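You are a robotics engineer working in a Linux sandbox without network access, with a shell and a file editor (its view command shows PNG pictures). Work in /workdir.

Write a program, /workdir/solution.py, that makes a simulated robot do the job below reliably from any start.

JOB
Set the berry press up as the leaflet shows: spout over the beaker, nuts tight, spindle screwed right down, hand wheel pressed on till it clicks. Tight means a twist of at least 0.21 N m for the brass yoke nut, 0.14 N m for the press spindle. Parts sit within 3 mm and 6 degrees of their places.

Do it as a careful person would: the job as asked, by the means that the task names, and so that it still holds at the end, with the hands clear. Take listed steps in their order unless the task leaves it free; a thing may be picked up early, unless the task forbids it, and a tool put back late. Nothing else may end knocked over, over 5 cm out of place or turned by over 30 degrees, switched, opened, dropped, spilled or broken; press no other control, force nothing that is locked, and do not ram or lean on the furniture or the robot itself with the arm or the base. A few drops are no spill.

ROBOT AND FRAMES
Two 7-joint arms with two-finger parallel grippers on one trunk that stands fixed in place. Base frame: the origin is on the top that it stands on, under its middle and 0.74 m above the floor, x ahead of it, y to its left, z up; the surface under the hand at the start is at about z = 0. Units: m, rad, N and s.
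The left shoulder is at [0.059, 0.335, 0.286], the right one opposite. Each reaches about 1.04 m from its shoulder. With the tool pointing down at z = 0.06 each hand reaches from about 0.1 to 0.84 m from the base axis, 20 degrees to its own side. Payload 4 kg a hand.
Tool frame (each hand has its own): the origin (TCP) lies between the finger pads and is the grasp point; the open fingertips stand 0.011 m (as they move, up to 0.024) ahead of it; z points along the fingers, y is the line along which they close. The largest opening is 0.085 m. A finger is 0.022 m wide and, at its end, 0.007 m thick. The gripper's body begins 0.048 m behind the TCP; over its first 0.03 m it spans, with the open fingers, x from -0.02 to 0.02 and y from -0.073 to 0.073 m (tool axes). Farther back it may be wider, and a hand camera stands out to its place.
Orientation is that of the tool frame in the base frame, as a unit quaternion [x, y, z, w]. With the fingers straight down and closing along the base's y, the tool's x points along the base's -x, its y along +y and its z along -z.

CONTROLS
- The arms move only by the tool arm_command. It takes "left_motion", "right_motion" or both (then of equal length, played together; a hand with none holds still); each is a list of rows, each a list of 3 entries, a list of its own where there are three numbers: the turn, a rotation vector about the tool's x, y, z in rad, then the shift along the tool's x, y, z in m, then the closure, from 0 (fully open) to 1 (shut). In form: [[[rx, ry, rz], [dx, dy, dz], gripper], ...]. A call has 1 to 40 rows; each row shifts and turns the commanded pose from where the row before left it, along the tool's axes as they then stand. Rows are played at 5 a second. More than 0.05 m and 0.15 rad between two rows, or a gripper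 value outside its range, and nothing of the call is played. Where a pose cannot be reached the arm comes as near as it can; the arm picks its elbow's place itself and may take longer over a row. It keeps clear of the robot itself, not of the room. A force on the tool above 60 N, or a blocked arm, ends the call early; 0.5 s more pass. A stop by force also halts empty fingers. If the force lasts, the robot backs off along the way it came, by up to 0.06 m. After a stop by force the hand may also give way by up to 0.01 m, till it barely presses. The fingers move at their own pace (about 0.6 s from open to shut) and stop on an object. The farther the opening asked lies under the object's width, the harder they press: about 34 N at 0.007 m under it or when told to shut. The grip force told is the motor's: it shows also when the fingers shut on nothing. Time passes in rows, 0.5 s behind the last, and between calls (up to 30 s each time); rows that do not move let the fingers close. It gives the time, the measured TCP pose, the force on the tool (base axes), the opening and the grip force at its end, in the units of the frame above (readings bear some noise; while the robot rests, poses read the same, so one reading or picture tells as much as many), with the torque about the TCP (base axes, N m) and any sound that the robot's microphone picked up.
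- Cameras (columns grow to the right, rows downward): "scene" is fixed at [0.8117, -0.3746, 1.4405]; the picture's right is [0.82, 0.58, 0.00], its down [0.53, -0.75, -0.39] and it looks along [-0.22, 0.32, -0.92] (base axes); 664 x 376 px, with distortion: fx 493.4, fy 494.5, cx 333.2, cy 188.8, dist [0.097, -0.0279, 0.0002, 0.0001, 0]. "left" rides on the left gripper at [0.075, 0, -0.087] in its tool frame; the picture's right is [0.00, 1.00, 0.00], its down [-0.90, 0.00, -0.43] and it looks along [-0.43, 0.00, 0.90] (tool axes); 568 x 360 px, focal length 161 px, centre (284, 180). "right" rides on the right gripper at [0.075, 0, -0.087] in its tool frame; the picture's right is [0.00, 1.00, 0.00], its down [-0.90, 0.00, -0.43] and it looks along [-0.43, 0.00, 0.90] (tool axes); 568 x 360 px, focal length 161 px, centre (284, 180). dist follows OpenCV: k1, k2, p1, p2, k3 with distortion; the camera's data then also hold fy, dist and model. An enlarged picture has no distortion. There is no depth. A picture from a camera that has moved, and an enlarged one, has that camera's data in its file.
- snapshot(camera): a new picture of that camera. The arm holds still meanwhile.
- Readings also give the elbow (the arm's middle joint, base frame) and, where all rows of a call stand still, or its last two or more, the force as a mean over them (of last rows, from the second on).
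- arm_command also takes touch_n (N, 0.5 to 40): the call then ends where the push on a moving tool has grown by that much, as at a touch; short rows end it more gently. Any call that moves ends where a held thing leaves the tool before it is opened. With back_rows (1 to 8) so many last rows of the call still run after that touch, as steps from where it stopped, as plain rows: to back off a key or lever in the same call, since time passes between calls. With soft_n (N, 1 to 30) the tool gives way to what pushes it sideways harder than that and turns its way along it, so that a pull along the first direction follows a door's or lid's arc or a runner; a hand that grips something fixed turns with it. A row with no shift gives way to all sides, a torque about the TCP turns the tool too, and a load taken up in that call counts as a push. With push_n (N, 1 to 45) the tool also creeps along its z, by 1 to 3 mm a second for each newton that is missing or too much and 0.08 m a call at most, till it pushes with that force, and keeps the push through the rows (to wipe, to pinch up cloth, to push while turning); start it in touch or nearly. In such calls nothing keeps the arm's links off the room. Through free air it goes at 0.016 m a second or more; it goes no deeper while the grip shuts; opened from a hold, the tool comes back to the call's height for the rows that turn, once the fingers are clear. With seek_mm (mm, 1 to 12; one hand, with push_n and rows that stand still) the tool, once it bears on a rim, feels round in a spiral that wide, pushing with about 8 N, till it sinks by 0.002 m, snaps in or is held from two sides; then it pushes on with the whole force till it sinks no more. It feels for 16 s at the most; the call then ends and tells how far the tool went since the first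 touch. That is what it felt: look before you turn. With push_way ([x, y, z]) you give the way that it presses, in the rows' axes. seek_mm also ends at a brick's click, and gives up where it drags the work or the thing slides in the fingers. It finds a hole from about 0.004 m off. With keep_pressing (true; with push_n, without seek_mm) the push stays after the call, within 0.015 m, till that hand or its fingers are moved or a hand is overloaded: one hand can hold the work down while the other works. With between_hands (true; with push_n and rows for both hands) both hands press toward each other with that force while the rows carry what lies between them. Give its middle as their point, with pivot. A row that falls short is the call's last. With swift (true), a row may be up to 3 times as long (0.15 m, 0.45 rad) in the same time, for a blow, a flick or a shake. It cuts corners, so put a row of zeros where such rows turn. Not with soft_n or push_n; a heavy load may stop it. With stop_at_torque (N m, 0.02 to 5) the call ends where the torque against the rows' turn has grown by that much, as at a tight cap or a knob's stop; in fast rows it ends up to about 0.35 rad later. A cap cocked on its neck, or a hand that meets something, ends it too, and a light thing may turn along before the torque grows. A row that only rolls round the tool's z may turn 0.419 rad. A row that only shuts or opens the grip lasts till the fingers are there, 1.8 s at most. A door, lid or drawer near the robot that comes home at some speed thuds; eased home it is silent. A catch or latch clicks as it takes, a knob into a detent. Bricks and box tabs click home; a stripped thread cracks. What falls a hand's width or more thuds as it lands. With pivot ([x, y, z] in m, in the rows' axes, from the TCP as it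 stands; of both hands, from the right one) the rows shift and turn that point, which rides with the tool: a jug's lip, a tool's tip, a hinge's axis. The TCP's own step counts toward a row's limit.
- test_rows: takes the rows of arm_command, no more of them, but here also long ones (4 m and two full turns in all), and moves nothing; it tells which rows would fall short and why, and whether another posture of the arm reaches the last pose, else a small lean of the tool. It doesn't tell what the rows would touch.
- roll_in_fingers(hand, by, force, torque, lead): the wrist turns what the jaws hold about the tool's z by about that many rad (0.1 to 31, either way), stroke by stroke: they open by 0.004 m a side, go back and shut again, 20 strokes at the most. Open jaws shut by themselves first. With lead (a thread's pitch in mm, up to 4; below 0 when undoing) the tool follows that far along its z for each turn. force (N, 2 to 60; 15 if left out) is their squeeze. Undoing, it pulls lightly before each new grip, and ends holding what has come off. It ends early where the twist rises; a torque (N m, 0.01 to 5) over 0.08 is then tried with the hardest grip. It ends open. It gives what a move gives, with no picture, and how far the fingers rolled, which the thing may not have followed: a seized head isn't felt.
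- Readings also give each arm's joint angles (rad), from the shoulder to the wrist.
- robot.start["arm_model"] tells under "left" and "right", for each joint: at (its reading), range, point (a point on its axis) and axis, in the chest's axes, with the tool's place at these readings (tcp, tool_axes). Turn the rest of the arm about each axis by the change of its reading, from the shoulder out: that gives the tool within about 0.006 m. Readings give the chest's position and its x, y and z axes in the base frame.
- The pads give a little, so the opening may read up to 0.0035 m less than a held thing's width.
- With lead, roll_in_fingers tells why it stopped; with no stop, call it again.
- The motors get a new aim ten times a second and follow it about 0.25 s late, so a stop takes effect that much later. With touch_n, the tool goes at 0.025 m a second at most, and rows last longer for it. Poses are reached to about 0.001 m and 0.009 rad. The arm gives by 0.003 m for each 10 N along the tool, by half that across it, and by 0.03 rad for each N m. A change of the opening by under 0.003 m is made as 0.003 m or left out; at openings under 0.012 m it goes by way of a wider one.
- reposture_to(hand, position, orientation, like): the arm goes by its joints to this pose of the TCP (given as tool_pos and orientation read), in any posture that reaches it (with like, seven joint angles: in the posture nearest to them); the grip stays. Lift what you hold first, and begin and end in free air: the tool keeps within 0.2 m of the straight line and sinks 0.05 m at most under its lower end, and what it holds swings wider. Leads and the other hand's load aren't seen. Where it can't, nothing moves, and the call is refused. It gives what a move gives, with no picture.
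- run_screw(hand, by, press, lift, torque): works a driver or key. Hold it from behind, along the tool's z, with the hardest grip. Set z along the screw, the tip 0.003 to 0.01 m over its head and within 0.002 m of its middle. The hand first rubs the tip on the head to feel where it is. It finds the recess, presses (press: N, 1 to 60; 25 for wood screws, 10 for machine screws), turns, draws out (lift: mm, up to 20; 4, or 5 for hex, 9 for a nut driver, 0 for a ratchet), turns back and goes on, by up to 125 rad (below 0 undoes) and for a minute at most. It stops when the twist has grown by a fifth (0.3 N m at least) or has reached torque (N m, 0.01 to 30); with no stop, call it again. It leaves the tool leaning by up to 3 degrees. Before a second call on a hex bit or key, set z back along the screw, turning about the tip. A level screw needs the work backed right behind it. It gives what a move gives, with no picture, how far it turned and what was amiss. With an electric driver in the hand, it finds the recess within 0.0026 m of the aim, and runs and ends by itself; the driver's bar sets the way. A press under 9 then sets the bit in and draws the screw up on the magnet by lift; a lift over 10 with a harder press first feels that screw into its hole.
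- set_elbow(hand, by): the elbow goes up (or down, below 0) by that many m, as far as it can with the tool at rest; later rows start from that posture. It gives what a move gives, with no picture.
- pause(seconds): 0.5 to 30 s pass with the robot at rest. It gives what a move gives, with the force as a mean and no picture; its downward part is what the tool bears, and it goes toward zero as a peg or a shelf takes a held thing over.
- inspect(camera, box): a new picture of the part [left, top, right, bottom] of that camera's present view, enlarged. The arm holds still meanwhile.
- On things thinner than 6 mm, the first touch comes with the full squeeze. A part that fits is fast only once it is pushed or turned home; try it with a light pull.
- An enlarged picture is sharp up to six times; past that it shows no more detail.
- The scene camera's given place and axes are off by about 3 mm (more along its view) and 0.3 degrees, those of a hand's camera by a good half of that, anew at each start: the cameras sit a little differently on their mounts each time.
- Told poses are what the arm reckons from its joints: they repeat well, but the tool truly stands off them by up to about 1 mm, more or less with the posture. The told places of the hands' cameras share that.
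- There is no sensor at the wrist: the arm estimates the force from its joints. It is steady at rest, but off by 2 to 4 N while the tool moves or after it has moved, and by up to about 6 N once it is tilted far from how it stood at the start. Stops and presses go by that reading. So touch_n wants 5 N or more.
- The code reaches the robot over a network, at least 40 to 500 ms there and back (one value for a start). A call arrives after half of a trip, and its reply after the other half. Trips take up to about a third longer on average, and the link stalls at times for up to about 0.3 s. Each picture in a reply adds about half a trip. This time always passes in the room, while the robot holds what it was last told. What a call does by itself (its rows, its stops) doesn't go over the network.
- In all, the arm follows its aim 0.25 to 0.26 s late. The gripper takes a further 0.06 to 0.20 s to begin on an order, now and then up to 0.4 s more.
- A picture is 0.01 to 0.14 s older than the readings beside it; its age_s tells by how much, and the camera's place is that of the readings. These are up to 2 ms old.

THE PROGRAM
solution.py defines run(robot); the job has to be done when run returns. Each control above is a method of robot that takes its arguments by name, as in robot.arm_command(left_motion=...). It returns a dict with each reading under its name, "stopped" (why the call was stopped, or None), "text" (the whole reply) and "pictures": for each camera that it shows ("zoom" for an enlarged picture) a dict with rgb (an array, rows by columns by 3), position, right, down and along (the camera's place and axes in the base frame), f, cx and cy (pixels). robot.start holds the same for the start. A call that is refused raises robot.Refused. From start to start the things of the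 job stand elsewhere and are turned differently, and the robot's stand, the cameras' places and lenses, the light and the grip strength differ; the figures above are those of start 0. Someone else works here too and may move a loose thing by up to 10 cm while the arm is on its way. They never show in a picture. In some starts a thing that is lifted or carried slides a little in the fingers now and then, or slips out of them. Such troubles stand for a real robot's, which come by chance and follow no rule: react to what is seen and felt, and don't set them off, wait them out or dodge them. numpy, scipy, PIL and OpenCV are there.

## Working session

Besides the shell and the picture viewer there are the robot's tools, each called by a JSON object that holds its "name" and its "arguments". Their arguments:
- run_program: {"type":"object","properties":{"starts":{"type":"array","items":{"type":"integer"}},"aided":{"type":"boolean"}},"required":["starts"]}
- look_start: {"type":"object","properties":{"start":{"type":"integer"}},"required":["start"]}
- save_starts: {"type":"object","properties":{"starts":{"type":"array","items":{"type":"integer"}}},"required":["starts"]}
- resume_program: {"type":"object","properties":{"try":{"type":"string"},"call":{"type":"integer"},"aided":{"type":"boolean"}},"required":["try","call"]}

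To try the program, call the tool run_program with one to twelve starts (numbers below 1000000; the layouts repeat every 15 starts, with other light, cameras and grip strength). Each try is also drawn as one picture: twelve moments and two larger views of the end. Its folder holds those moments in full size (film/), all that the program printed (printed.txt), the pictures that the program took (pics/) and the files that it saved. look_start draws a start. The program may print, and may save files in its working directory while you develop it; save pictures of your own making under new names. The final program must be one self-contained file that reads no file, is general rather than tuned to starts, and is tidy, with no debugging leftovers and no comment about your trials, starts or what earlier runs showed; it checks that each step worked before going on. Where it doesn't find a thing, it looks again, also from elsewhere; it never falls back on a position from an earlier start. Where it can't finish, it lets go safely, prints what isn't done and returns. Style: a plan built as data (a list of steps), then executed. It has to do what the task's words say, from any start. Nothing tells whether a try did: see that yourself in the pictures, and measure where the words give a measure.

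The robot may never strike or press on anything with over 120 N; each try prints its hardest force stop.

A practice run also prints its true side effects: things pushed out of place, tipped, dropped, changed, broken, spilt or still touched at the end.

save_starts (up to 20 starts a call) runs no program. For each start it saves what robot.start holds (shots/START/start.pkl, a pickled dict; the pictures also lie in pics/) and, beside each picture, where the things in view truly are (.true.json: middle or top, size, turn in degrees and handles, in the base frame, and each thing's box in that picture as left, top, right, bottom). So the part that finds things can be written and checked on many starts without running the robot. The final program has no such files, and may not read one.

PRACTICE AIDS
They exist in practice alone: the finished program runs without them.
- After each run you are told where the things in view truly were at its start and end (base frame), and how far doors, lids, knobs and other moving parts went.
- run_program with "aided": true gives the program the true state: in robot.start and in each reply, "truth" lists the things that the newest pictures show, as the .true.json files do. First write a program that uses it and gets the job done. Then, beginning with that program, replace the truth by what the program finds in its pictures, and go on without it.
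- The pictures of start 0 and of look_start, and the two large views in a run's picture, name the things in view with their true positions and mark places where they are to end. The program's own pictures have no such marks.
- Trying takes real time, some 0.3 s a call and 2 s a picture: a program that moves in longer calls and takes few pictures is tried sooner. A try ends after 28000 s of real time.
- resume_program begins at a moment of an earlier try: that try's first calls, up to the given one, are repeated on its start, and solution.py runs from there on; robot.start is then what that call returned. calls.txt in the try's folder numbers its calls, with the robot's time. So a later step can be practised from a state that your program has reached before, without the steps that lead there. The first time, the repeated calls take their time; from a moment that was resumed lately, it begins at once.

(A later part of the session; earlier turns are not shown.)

```bash
cd /workdir; awk '/STEP 10/,/END/' runs/035_start100/log.txt | grep -v "^.\{13\}     [a-z]" | cut -c1-220 | head -48; for s in 110 111 106; do grep -B2 "PRINT.*slipped" runs/035_start$s/log.txt | cut -c1-170; done
```

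```text
[452 1036.2] STEP 10 stand the spindle in the yoke (real 1867)
[462 1057.0]   fit60 examine spindle holder s=0.70 moved [ 1.2  3.4 -0.2] 0.2deg 
[462 1057.0]   fit61 locate spindle s=0.79 moved [4.3 1.5 0.6] 2.8deg err [0.3 0.6 0.2] tilt 78.1/78
[462 1057.0] take spindle left cost 0.73 grasp [ 0.6733  0.057   0.037   0.      0.0331 -1.5662] goal [ 0.4758 -0.2676  0.0322 -0.2608 -0.0735 -0.7499]
[465 1090.7]   fit62 locate spindle s=1.02 moved [-3.9  0.4 -0.3] 1.5deg err [-2.4  1.  -0.1] tilt 78.2/78
[467 1093.3]   fit63 locate spindle s=0.90 moved [3.4 0.2 0.3] 1.6deg err [-0.3  1.3  0.2] tilt 78.2/78
[473 1105.1]   held 0.0136 F [-0.4  2.2 -2.3]
[476 1112.4]   fit64 load spindle ok=True 0.78 open 0.0136 off [ 0.2  0.  -0.2] [ 0.   0.2 -0. ] err [0.5 0.2 0.5] tilt 85.0/84
[478 1115.5]   said arm_command l stopped in row 11 (left hand): TOUCH F [-3.3, 3.5, -1.6] z 0.0318
[478 1118.8]   sank hit=True z 0.0059
[478 1118.8]   let go at z 0.0059 F [-3.3  3.5 -1.6]
[491 1141.4]   fit65 locate spindle s=0.70 moved [ 1.   1.4 -1.7] 15.6deg err [ 0.  -1.  -0.5] tilt 84.1/84
[491 1141.4] take spindle left cost 0.12 grasp [ 0.4427 -0.2332  0.0292 -0.     -0.6816 -0.8395] goal [ 0.5023 -0.0033  0.2902 -0.      0.7854 -2.2995]
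[492 1145.2]   tuck left [0.077  0.3331 0.706 ] -> [0.0758 0.321  0.7059] off 0.09 tool 4.0 in 3.8s
[495 1150.1]   fit66 locate spindle s=0.70 moved [0.4 0.4 0.8] 0.4deg err [ 0.7 -0.4  0.3] tilt 84.1/84
[497 1152.7]   fit67 locate spindle s=0.74 moved [0.4 0.  0.2] 0.3deg err [ 0.9 -0.5  0.3] tilt 84.3/84
[503 1164.5]   held 0.0276 F [-1.3  1.2 -1.6]
[506 1170.9]   fit68 peek yoke s=0.83 moved [-0.3  1.5  0.3] 0.0deg err [-0.1  0.4  0.3] yaw 0.2 tilt 0.0/0
[507 1170.9]   fit69 load spindle ok=True 0.68 open 0.0276 off [-2.3  0.1  0.1] [-0.  -1.   0.1] err [0.6 1.2 1.7] tilt 0.9/4
[510 1173.6]   fit70 load spindle ok=True 0.48 open 0.0272 off [0.5 0.1 0.6] [-0.  -1.4  0.2] err [-1.1  0.2  2.7] tilt 0.4/3
[515 1184.3]   sank hit=False z 0.1930
[515 1184.3]   let go at z 0.1930 F [-3.7 -0.4  0.8]
[518 1188.4]   fit71 check_seat spindle s=0.12 moved [4.  4.4 0.2] 0.0deg err [ 3.9  4.8 14.2] tilt 0.0/1
[518 1188.4] PRINT   the spindle does not seem to sit in its place
[518 1188.4]   at check_seat < do < carry_out l [ 0.479 -0.027  0.324  0.     0.759 -2.296] q [ 1.07  0.72 -0.02  1.02  0.72  1.68  1.19]
[528 1209.6]   fit72 search_seat spindle s=0.21 moved [ 2.3 -1.1 -0.1] 0.0deg err [ 2.2 -0.7 13.9] tilt 0.0/1
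[563 1254.6]   fit73 follow_frame press frame s=0.43 moved [-0.1  0.1  0. ] 0.0deg err [-0.   0.3 -0.3] yaw -0.4 tilt 0.0/0
[563 1254.6] survey 74 wall [0.463 0.434] 0.0
[571 1278.5]   fit75 locate spindle s=0.21 moved [44.1 63.5  2.5] 179.8deg err [-436.6  274.3 -219.2] tilt 84.1/1
[571 1278.5] PRINT   the spindle is not where it was seen
[571 1278.5]   at locate < examine < choose_way < do < carry_out
[604 1320.9]   fit76 follow_frame press frame s=0.36 moved [-2.4 -0.6  0. ] 2.5deg err [ 0.7 -1.6 -0.3] yaw 1.5 tilt 0.0/0
[604 1320.9] survey 77 wall [0.463 0.434] 0.0
[604 1320.9] PRINT   no hand can look at the spindle
[604 1320.9]   at examine < choose_way < do < carry_out
[604 1320.9] PRINT   no hand can look at the spindle
[604 1320.9]   at examine < choose_way < do < carry_out
[604 1320.9] PRINT   no hand can look at the spindle
[604 1320.9]   at examine < choose_way < do < carry_out
[604 1320.9] PRINT   no hand can look at the spindle
[604 1320.9]   at examine < choose_way < do < carry_out
[604 1320.9] PRINT   no hand can look at the spindle
[604 1320.9]   at examine < choose_way < do < carry_out
[604 1320.9] PRINT   no hand can look at the spindle
[604 1320.9]   at examine < choose_way < do < carry_out
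[604 1320.9] PRINT stopped: 8 attempts failed
[604 1320.9]   at carry_out < carry_out < run
[604 1320.9] PRINT NOT done: stand the spindle in the yoke
[207  370.3]   fit41 locate nut s=0.91 moved [0.  0.2 0.7] 0.0deg err [-0.1  0.5  0.9] tilt 0.0/0
[213  379.0]   said arm_command r stopped in row 6 (right hand): the held thing left the tool F [0.3, 0.2, -0.3] z 0.0625
[213  380.7] PRINT   the nut slipped out of the fingers
--
[261  467.7]   held 0.0296 F [ 0.5 -1.5 -0.5]
[263  467.7]   said arm_command r heard: thud | stopped in row 4 (right hand): the held thing left the tool F [0.5, 0.6, -0.5] z 0.1934
[263  469.6] PRINT   the nut slipped out of the fingers
--
[415  869.5]   held 0.0296 F [ 1.6 -2.1 -1.8]
[417  869.5]   said arm_command r heard: thud | stopped in row 21 (right hand): the held thing left the tool F [1.6, -1.3, -1.3] z 0.27
[417  874.6] PRINT   the nut slipped out of the fingers
[165  268.2]   fit28 locate press plate s=0.95 moved [ 0.6 -0.2  0.1] 0.0deg err [-0.4  0.5  0.3] tilt 0.0/0
[171  275.9]   said arm_command r stopped in row 6 (right hand): the held thing left the tool F [0.8, 1.3, -0.6] z 0.0694
[171  277.3] PRINT   the press plate slipped out of the fingers
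--
[543 1133.2]   fit72 locate spindle s=0.69 moved [ 0.2  0.2 -0.1] 0.1deg err [ 0.   0.4 -0.7] tilt 84.1/84
[549 1140.8]   said arm_command r stopped in row 6 (right hand): the held thing left the tool F [2.5, -0.3, -1.8] z 0.0626
[549 1142.3] PRINT   the spindle slipped out of the fingers
--
[600 1223.0]   fit77 locate spindle s=0.66 moved [ 0.2  0.  -0.1] 0.0deg err [0.1 1.  0.4] tilt 84.1/84
[606 1230.7]   said arm_command r stopped in row 15 (right hand): the held thing left the tool F [0.1, 0.9, -2.7] z 0.1205
[606 1234.0] PRINT   the spindle slipped out of the fingers
--
[658 1314.6]   fit82 locate spindle s=0.67 moved [0.7 0.2 0.1] 0.2deg err [-0.2  1.1 -0.7] tilt 84.0/84
[661 1319.2]   said arm_command r stopped in row 7 (right hand): the held thing left the tool F [0.3, 1.8, -2.9] z 0.069
[661 1320.9] PRINT   the spindle slipped out of the fingers
[149  285.2]   fit29 locate pressure block s=0.96 moved [ 0.3  0.1 -0.3] 0.0deg err [-0.3  0.2  0. ] tilt 0.0/0
[155  294.5]   said arm_command r heard: thud | stopped in row 15 (right hand): the held thing left the tool F [-0.5, -0.6, -2.9] z 0.1277
[155  298.4] PRINT   the pressure block slipped out of the fingers
--
[470 1147.8]   held 0.0133 F [ 1.7 -0.7 -4.1]
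[472 1147.8]   said arm_command l stopped in row 5 (left hand): the held thing left the tool F [2.1, -0.9, -0.8] z 0.2081
[472 1149.9] PRINT   the spindle slipped out of the fingers
```

```bash
cd /workdir; wc -l src/*; cat dev/build.sh
```

```text
   138 src/a_geometry.py
   226 src/b_vision.py
   320 src/c_parts.py
   360 src/d_arm.py
   178 src/e_survey.py
   223 src/f_room.py
   133 src/g_measure.py
   287 src/h_job.py
   197 src/i_plan.py
  2062 total
#!/bin/bash
# build.sh final | build.sh dev [LAST_STEP_EXCL [STATE_FILE]]
cd /workdir; cat src/[a-y]_*.py > /tmp/sol.py
if [ "$1" != final ]; then cat dev/harness.py >> /tmp/sol.py; echo "_LAST=${2:-99}; _RESUME='$3'" >> /tmp/sol.py; fi
cp /tmp/sol.py solution.py; python3 -c "import solution" && wc -l solution.py
```

```bash
cd /workdir; cat src/i_plan.py
```

```text
# ---------------------------------------------------------------------------------------------
# The steps and the plan
# ---------------------------------------------------------------------------------------------

ATTEMPTS = 8
STROKE = 3.0


@dataclass
class Step:
    words: str
    part: str

    def look_again(self, job):
        job.search_table(job.parts[self.part])


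@dataclass
class Put(Step):
    """Fetch a part and set it on another, the base.

    mark: the base's edges that show the seat. x, y: the seat in the base's frame. height: of the
    part's foot over the table once it sits. drop: how far it goes down after it could first touch.
    """
    base: str
    mark: object
    height: float
    drop: float
    x: float = 0.0
    y: float = 0.0
    check: object = None

    def seat(self, job):
        base = job.parts[self.base].pose
        return at(*carry(base, [[self.x, self.y, 0]])[0, :2], self.height, yaw_of(base))

    def do(self, job):
        thing = job.parts[self.part]
        if thing.fitted:
            return
        way = self.choose_way(job, thing)
        arm, turn = way.arm, inverse(self.seat(job)) @ way.goal
        job.take(way, thing)
        if not any(self.lower(job, arm, turn, seek) for seek in (4, 6, 9)):
            raise Trouble(f"the {thing.kind.name} does not go into its place")
        job.let_go(arm)
        job.check_seat(arm, thing, self.seat(job) @ turn, self.check)

    def look_again(self, job):
        if not job.search_seat(job.parts[self.part], self.seat(job), self.check):
            super().look_again(job)

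    def choose_way(self, job, thing):
        """A way from where the part is to its seat; where there is none, it is first laid somewhere handier."""
        for _ in range(3):
            job.rest()
            if thing.beneath and lean_of(thing.pose) > 1 and not thing.examined:
                job.examine(thing)
            planner = Planner(job.room, thing)
            way = planner.direct(self.seat(job), self.drop + 0.012, job.barred)
            if way:
                return way
            way = planner.aside(self.seat(job), job.free_spots(thing), job.barred)
            if not way:
                break
            job.take(way, thing)
            job.lay_down(way.arm, way.goal)
        job.barred.clear()
        thing.missed_at.append(thing.pose[:3, 3])
        raise Lost(f"no hand can bring the {thing.kind.name} to its place")

    def lower(self, job, arm, turn, seek):
        """Set the load on its seat by sight and touch; tells whether it went all the way down."""
        def tool(above):
            return raised(self.seat(job) @ turn, above) @ inverse(arm.held)

        def over():
            return arm.within_reach(arm.stance(tool(self.drop + 0.012)))

        job.peek(arm, over(), job.parts[self.base], self.mark)
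        measure_load(arm)
        job.room.travel(arm, over())
        if not measure_load(arm):
            return False
        arm.glide(tool(self.drop + 0.004), 0.005, slack=0.0004)
        arm.sink(self.drop + 0.007)
        for feel in ({}, {"seek_mm": seek}):
            if arm.load.pose[2, 3] > self.height + 0.002:
                arm.bear_down(8, **feel)
        if arm.load.pose[2, 3] > self.height + 0.002:
            arm.withdraw(raised(arm.pose, self.height + self.drop + 0.012 - arm.load.pose[2, 3]), 0.005)
            return False
        return True


@dataclass
class Screw(Step):
    """Turn a part that sits on its thread until it is tight, at about the given height."""
    grips: list
    mark: object
    lead: float
    torque: float
    height: float

    def do(self, job):
        thing = job.parts[self.part]
        arm = job.stand_over(thing, self.grips, self.mark, STROKE)
        wound_back = inverse(thing.pose) @ arm.pose @ at(yaw=-STROKE / 2)
        for _ in range(20):
            arm.glide(thing.pose @ wound_back, slack=0.0006)
            reply = arm.call("roll_in_fingers", hand=arm.name, by=STROKE, force=15, lead=self.lead, torque=self.torque)
            sunk = float(reply["fingers rolled"]) / (2 * np.pi) * self.lead / 1000
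            thing.pose = raised(thing.pose, -min(sunk, thing.pose[2, 3] - self.height))
            if reply["stopped"]:
                break
        job.let_go(arm)
        if "torque" not in (reply["stopped"] or ""):
            raise Trouble(f"the {thing.kind.name} did not come tight")
        if thing.pose[2, 3] > self.height + 0.0025:
            raise Trouble(f"the {thing.kind.name} jams before it is right down")
        job.check_seat(arm, thing, level(thing.pose, self.height), self.mark)


@dataclass
class Press(Step):
    """Push a part down with the shut fingers until it clicks."""
    forces: tuple

    def do(self, job):
        thing = job.parts[self.part]
        arm = job.stand_over(thing, pinches(thing.kind.height + 0.004, 0.0, 0.0, tilts=TILTS[:5]), None)
        arm.sink(0.008)
        for force in self.forces:
            heard = arm.bear_down(force, 10)["text"]
            if "snap" in heard or "click" in heard:
                break
        else:
            raise Trouble(f"the {thing.kind.name} did not click")
        job.let_go(arm)
        job.check_seat(arm, thing, thing.pose)


NUT_GRIPS = pinches(0.004, 0.0293, 0.044, tilts=TILTS[:3])
SPINDLE_GRIPS = pinches(0.076, 0.0276, 0.044, tilts=TILTS[:3])

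PLAN = [
    Put("stand the beaker in its ring", "beaker", "frame", FRAME.edges, 0.015, 0.008, y=BEAKER_Y),
    Put("set the pan on the frame, spout over the beaker", "pan", "frame", FRAME.edges, 0.078, 0.008),
    Put("set the basket in the pan", "basket", "frame", post_edges, 0.089, 0.02, check=rim_of_basket),
    Put("lay the plate in the basket", "plate", "frame", post_edges, 0.139, 0.025, check=knob_edges),
    Put("set the block on the plate", "block", "frame", post_edges, 0.151, 0.016),
    Put("set the yoke on the posts", "yoke", "frame", post_edges, 0.2, 0.032),
    Put("start the first nut", "first nut", "frame", yoke_end_edges(1), 0.2235, 0.008, x=POST_X),
    Screw("tighten the first nut", "first nut", NUT_GRIPS, NUT.edges, 1.25, 0.32, 0.216),
    Put("start the second nut", "second nut", "frame", yoke_end_edges(-1), 0.2235, 0.008, x=-POST_X),
    Screw("tighten the second nut", "second nut", NUT_GRIPS, NUT.edges, 1.25, 0.32, 0.216),
    Put("stand the spindle in the yoke", "spindle", "yoke", bush_edges, 0.195, 0.027, check=head_edges),
    Screw("screw the spindle right down", "spindle", SPINDLE_GRIPS, head_edges, 3.0, 0.26, 0.183),
    Put("set the hand wheel on the spindle", "wheel", "spindle", head_edges, 0.263, 0.016),
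    Press("press the hand wheel on till it clicks", "wheel", (28, 36, 44)),
]


def carry_out(step, job):
    """Do a step; after a mishap, free the hands, look again where needed and try anew."""
    job.barred.clear()
    lost = False
    for attempt in range(ATTEMPTS):
        try:
            if attempt:
                job.free_hands()
            if lost:
                step.look_again(job)
                lost = False
            return step.do(job)
        except Trouble as trouble:
            print(f"  {trouble}")
            lost = lost or isinstance(trouble, Lost)
    raise Trouble(f"{ATTEMPTS} attempts failed")


def run(robot):
    job = Job(robot)
    steps = list(PLAN)
    try:
        job.get_ready()
        while steps:
            carry_out(steps[0], job)
            print("done:", steps.pop(0).words)
    except Trouble as trouble:
        print("stopped:", trouble)
    try:
        job.free_hands()
    except Trouble as trouble:
        print("could not bring the hands clear:", trouble)
    for step in steps:
        print("NOT done:", step.words)
```

```bash
cd /workdir; cat src/h_job.py
```

```text
# ---------------------------------------------------------------------------------------------
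# The job: what is known of the table, and the skills that the steps are made of
# ---------------------------------------------------------------------------------------------

PARTS = {"frame": FRAME, "yoke": YOKE, "basket": BASKET, "wheel": WHEEL, "pan": PAN, "holder": HOLDER, "plate": PLATE,
         "block": BLOCK, "beaker": BEAKER, "first nut": NUT, "second nut": NUT, "spindle": SPINDLE}
SURVEY_SPOTS = [(0.24, 0.1), (0.4, 0.36), (0.55, 0.12), (0.82, 0.08)]


class Job:
    def __init__(self, robot):
        self.start = robot.start
        self.readings = dict(robot.start)
        self.arms = [Arm(robot, self.readings, name) for name in ("left", "right")]
        self.room = Room(self.arms)
        self.parts = {name: Thing(kind, at(x=9.0)) for name, kind in PARTS.items()}
        self.parts["spindle"].beneath = self.parts["holder"]
        self.leaflet, self.wall = Thing(LEAFLET, np.eye(4)), Thing(WALL, np.eye(4))
        self.fixtures = [Thing(ROBOT_FEET, np.eye(4)), self.leaflet, self.wall]
        self.free_ground = np.zeros((0, 3))
        self.barred = []
        self.dice = np.random.default_rng(0)

    # Getting to know the table

    def get_ready(self):
        """Find the wall and the tall things before anything moves, then look the table over."""
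        pictures = self.start["pictures"]
        uncalibrated = [arm for arm in self.arms if not arm.calibrate(pictures[arm.name])]
        views = [arm.view(pictures[arm.name]) for arm in self.arms]
        survey = Survey(views + [View(pictures["scene"])])
        bodies = [arm.body() for arm in self.arms]
        survey.leave_out(bodies)
        self.leaflet.pose = survey.find_leaflet()
        survey.leave_out(bodies + [self.leaflet])
        self.wall.pose = survey.find_wall(self.leaflet.pose)
        frame, _ = next(survey.candidates(FRAME, self.fixtures, 1))
        self.room.things = self.fixtures + [Thing(UNSEEN_FRAME, frame)]
        for arm in self.arms:
            self.room.choose_rest(arm, frame)
        self.rest()
        for arm in uncalibrated:
            arm.calibrate(arm.call("snapshot", camera=arm.name)["pictures"][arm.name])
        self.survey(views)

    def rest(self, *arms):
        for arm in arms or sorted(self.arms, key=lambda arm: -norm(arm.present() - arm.rest)):
            if norm(arm.present() - arm.rest) > 0.02:
                self.room.travel(arm, arm.rest)
                arm.unwind()

    def survey(self, views, jitter=0.0):
        """Add views of the whole table to those given, and find the frame and all that is still loose."""
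        for arm in self.arms:
            arm.set_fingers(FULL_OPENING, wait=False)
            for x, y in SURVEY_SPOTS + self.dice.uniform(-jitter, jitter, (len(SURVEY_SPOTS), 2)):
                spot = np.array([x, arm.side * y, 0.0])
                stances = self.room.viewpoints(arm, spot, 0.42)
                if stances and min(thing.distance(spot) for thing in self.fixtures) > 0.03:
                    with suppress(NoRoute):
                        self.room.travel(arm, stances[0][1])
                        views.append(arm.look())
            self.rest(arm)
        self.find_parts(Survey(views + [View(arm.call("snapshot", camera="scene")["pictures"]["scene"])]))

    def find_parts(self, survey):
        survey.leave_out([self.leaflet])
        self.wall.pose = survey.find_wall(self.leaflet.pose)
        self.find_frame(survey)
        press = [thing for thing in self.parts.values() if thing.fitted]
        survey.leave_out([self.leaflet] + press)
        found = self.fixtures + press
        for thing in self.parts.values():
            if not thing.fitted:
                thing.pose, thing.examined = survey.find(thing, found), False
                views = survey.nearest(thing.pose, thing.kind.edges)
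                if thing.kind is PAN and views:
                    thing.pose = level(fit_pan(views, thing, 0.003)[0], 0.0)
                found.append(thing)
        self.room.things = found
        spots = grid(np.arange(0.2, 0.8, 0.03), span(0.54, 0.03), [0])
        around = spots[:, None] + ring(0.08, 0, count=12)[:, :3]
        self.free_ground = spots[survey.share(GROUND, around).mean(1) > 0.6]

    def find_frame(self, survey):
        """Find the frame; if it has been moved since, what is fitted to it has gone along."""
        frame = self.parts["frame"]
        if not frame.fitted:
            frame.pose, frame.fitted = survey.find(frame, self.fixtures), True
            frame.pose, _ = survey.follow_frame(frame)
            return
        pose, support = survey.follow_frame(frame)
        shift = pose @ inverse(frame.pose)
        if support > 0.27 and norm(pose[:3, 3] - frame.pose[:3, 3]) + 0.1 * abs(yaw_of(shift)) > 0.006:
            for thing in self.parts.values():
                if thing.fitted:
                    thing.pose = shift @ thing.pose

    def look_round(self, spot, distance, points=None):
        """Two views of a spot from different sides, by the hand that gets at it best."""
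        arm, stances = min(((arm, self.room.viewpoints(arm, spot, distance)) for arm in self.arms),
                           key=lambda pair: pair[1][4][0] if len(pair[1]) > 4 else np.inf)
        if not stances:
            return []
        eyes = (tool_pose([stance for _, stance in stances]) @ LENS)[:, :3, 3]
        costs = np.array([cost for cost, _ in stances]) + self.dice.uniform(0, 0.15, len(stances))
        pairs = np.add.outer(costs, costs) - 12 * np.minimum(norm(eyes[:, None] - eyes, axis=2), 0.13)
        views = []
        arm.set_fingers(FULL_OPENING, wait=False)
        for index in np.unravel_index(pairs.argmin(), pairs.shape):
            with suppress(NoRoute):
                self.room.travel(arm, stances[index][1])
                views.append(arm.look(points, 0.02))
        self.rest(arm)
        return views

    def examine(self, thing):
        """Measure a thing that may lean on another, and that other, from two sides."""
        other, spot = thing.beneath, thing.points().mean(0)
        near = norm(other.pose[:3, 3] - spot) < 0.11
        views = self.look_round(spot, 0.2, np.vstack([thing.points(), other.points()]) if near else thing.points())
        if not views:
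            raise Trouble(f"no hand can look at the {thing.kind.name}")
        if near:
            pose, support = fit_standing(views, other, 0.01, turn=0.15)
            other.pose = pose if support > 0.4 else other.pose
        locate(views, thing, 0.016)
        thing.examined = True

    def free_spots(self, thing, count=12):
        """Free places on the table for a thing, roomy and handy ones first."""
        spots = self.free_ground
        others = [other for other in self.room.things if other is not thing]
        room = np.min([other.distance(spots + [0, 0, z]) for other in others for z in (0.008, 0.08)], axis=0)
        room -= max(thing.kind.radius, thing.kind.height / 2)
        reach = np.min([abs(norm(spots[:, :2] - arm.shoulder[:2], axis=1) - 0.48) for arm in self.arms], axis=0)
        merit = np.minimum(room, 0.08) - 0.15 * reach - 0.06 * norm(spots - thing.pose[:3, 3], axis=1)
        chosen = []
        for index in np.argsort(-merit):
            if room[index] > 0.02 and all(norm(spots[index] - spot) > 0.05 for spot in chosen):
                chosen.append(spots[index])
        return np.array(chosen[:count]).reshape(-1, 3)

    # Taking and letting go

    def hover(self, arm, grasp):
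        arm.set_fingers(FULL_OPENING, wait=False)
        self.room.travel(arm, arm.within_reach(arm.stance(grasp @ at(z=-HOVER))))

    def take(self, way, thing):
        arm, grip = way.arm, way.grip
        self.barred.append(way.grasp(thing))
        self.hover(arm, way.grasp(thing))
        locate([arm.look(thing.points(), 0.02)], thing, 0.008 if thing.examined else 0.016)
        if self.room.costs(arm, way.grasp(thing)[None], grip.gap, self.room.obstacles(arm, thing), least=0) == np.inf:
            raise Trouble(f"the {thing.kind.name} needs another grip")
        arm.grip = grip
        arm.set_fingers(grip.gap, wait=False)
        arm.withdraw(way.grasp(thing) @ at(z=-0.035))
        locate([arm.look(thing.points(), 0.006)], thing, 0.004)
        arm.glide(way.grasp(thing), 0.004, slack=0.0006, touch_n=10)
        arm.set_fingers(0)
        if not arm.holds():
            raise Lost(f"the fingers missed the {thing.kind.name}")
        self.barred.pop()
        arm.load, arm.held, thing.fitted, thing.missed_at = thing, inverse(grip.pose), False, []
        arm.withdraw(raised(arm.pose, HOVER), 0.008)

    @staticmethod
    def let_go(arm):
        arm.load = arm.grip = None
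        arm.set_fingers(min(arm.opening + 0.011, FULL_OPENING))
        arm.withdraw(arm.pose @ at(z=-0.05), 0.008)

    def lay_down(self, arm, goal):
        """Set what an arm holds on the table."""
        thing = arm.load
        self.room.travel(arm, arm.within_reach(arm.stance(raised(goal, HOVER) @ inverse(arm.held))))
        measure_load(arm)
        arm.glide(raised(goal, 0.012) @ inverse(arm.held), 0.012)
        arm.sink(0.016)
        self.let_go(arm)
        thing.pose, thing.examined = goal, False

    # Fitting a part to the press

    def peek(self, arm, over, base, mark):
        """Go beside the stance over a seat, and measure the seat past the load."""
        points = base.points(mark)
        turns = np.radians(np.arange(0, 360, 30))
        stances = over + np.array([[far * np.cos(turn), far * np.sin(turn), up, 0, 0, 0]
                                   for far in (0.04, 0.07, 0.1) for turn in turns for up in (0.0, 0.03, 0.07, 0.12)])
        poses = tool_pose(stances)
        rays = (poses @ arm.lens)[:, :3, 3] - points.mean(0)
        outline = self.room.outline(arm.opening, arm.load, arm.held)
        gap = self.room.clearance(placed(poses, outline), self.room.obstacles(arm))
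        merit = (arm.would_see(poses, points[::len(points) // 40 + 1]) - 1.5 * norm(rays, axis=1)
                 + rays[:, 2] / norm(rays, axis=1) - 0.5 * norm(stances - over, axis=1)
                 - 9 * (gap < 0.014) - 9 * (arm.ease(stances) < 0.002))
        turn = 0.05 if base.kind is FRAME and np.ptp(points, axis=0).max() > 0.1 else 0.0
        for _ in range(3):
            best = merit.argmax()
            merit -= 0.5 * (norm(stances - stances[best], axis=1) < 0.06)
            with suppress(NoRoute):
                self.room.travel(arm, stances[best])
                pose, support = fit_standing([arm.look(points, 0.01, [arm.load])], base, 0.007, mark, turn)
                if support >= base.kind.sure:
                    base.pose = level(pose, base.pose[2, 3])
                    return
        raise Lost(f"the place for the {arm.load.kind.name} is not where it was")

    def stand_over(self, thing, grips, mark, stroke=0.0):
        """Bring a hand down to one of the grips on a part that is on the press, with room to roll by stroke."""
        for arm in sorted(self.arms, key=lambda arm: norm(arm.pose[:3, 3] - thing.pose[:3, 3])):
            planner = Planner(self.room, thing)
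            costs = planner.costs(arm, thing.pose, grips)
            poses = thing.pose @ planner.turns @ np.array([grip.pose for grip in grips])[:, None]
            for pose in self.barred:
                costs += norm(poses - pose, axis=(2, 3)) < 0.8
            if costs.min() < np.inf:
                break
            self.rest(arm)
        else:
            raise Trouble(f"no hand can get at the {thing.kind.name}")
        best = np.unravel_index(costs.argmin(), costs.shape)
        grip, grasp = grips[best[0]], inverse(thing.pose) @ poses[best]
        self.barred.append(poses[best])
        self.hover(arm, raised(poses[best], -0.04))
        arm.reposture(self.room.postures(arm, arm.angles, self.room.obstacles(arm), stroke)[0])
        pose, support = fit_standing([arm.look(thing.points(mark), 0.01)], thing, 0.005, mark)
        if support < thing.kind.sure:
            raise Lost(f"the {thing.kind.name} is not where it was put")
        thing.pose = level(pose, thing.pose[2, 3])
        arm.grip = grip
        arm.set_fingers(grip.gap, wait=False)
        arm.withdraw(thing.pose @ grasp @ at(z=-0.025))
        arm.glide(thing.pose @ grasp, 0.004, slack=0.0005, touch_n=10)
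        return arm

    @staticmethod
    def check_seat(arm, thing, seat, edges=None):
        """Look whether a part that was let go sits where it should."""
        thing.pose = seat
        view = arm.look(thing.points(edges), 0.01)
        pose, support = fit_seated([view], thing, edges)
        if support < thing.kind.sure or not thing.kind.sits(pose, seat):
            raise Lost(f"the {thing.kind.name} does not seem to sit in its place")
        thing.pose, thing.fitted = level(pose, seat[2, 3]), True

    # When a step has gone wrong

    def free_hands(self):
        """Set down what a hand still holds, and bring both hands out of the way."""
        for arm in self.arms:
            if arm.load:
                self.lay_down(arm, self.place_for_load(arm))
            elif arm.grip:
                self.let_go(arm)
        self.rest()

    def place_for_load(self, arm):
        thing = arm.load
        ground = at(x=-0.048) @ LYING if thing.kind is SPINDLE else np.eye(4)
        goals = np.array([at(*spot, yaw=yaw) @ ground for spot in self.free_spots(thing) for yaw in ALL_ROUND[::2]])
        costs = self.room.costs(arm, goals.reshape(-1, 4, 4) @ inverse(arm.held), arm.grip.gap,
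                                self.room.obstacles(arm), (0, 0.03), (0.03,))
        if not np.isfinite(costs).any():
            raise Trouble(f"there is no place to set the {thing.kind.name} down")
        return goals[(costs + 0.003 * np.arange(len(costs))).argmin()]

    def search_seat(self, thing, seat, edges):
        """Look for a part that was last known over its seat; tells whether it is on or about it."""
        if norm(thing.pose[:2, 3] - seat[:2, 3]) > 0.05 or thing.missed_at:
            return False
        thing.pose = seat
        views = self.look_round(thing.points(edges).mean(0), 0.2, thing.points(edges))
        pose, support = fit_fallen(views, thing, edges) if views else (seat, 0.0)
        if support >= 0.5:
            thing.fitted = thing.kind.sits(pose, seat)
            thing.pose = at(*pose[:2, 3], seat[2, 3], yaw_of(pose)) if thing.fitted else pose
        return support >= 0.5

    def search_table(self, thing):
        """Look again at the table, and most closely about where a thing was."""
        self.survey(self.look_round(thing.pose[:3, 3] * [1, 1, 0], 0.36), jitter=0.04)
```

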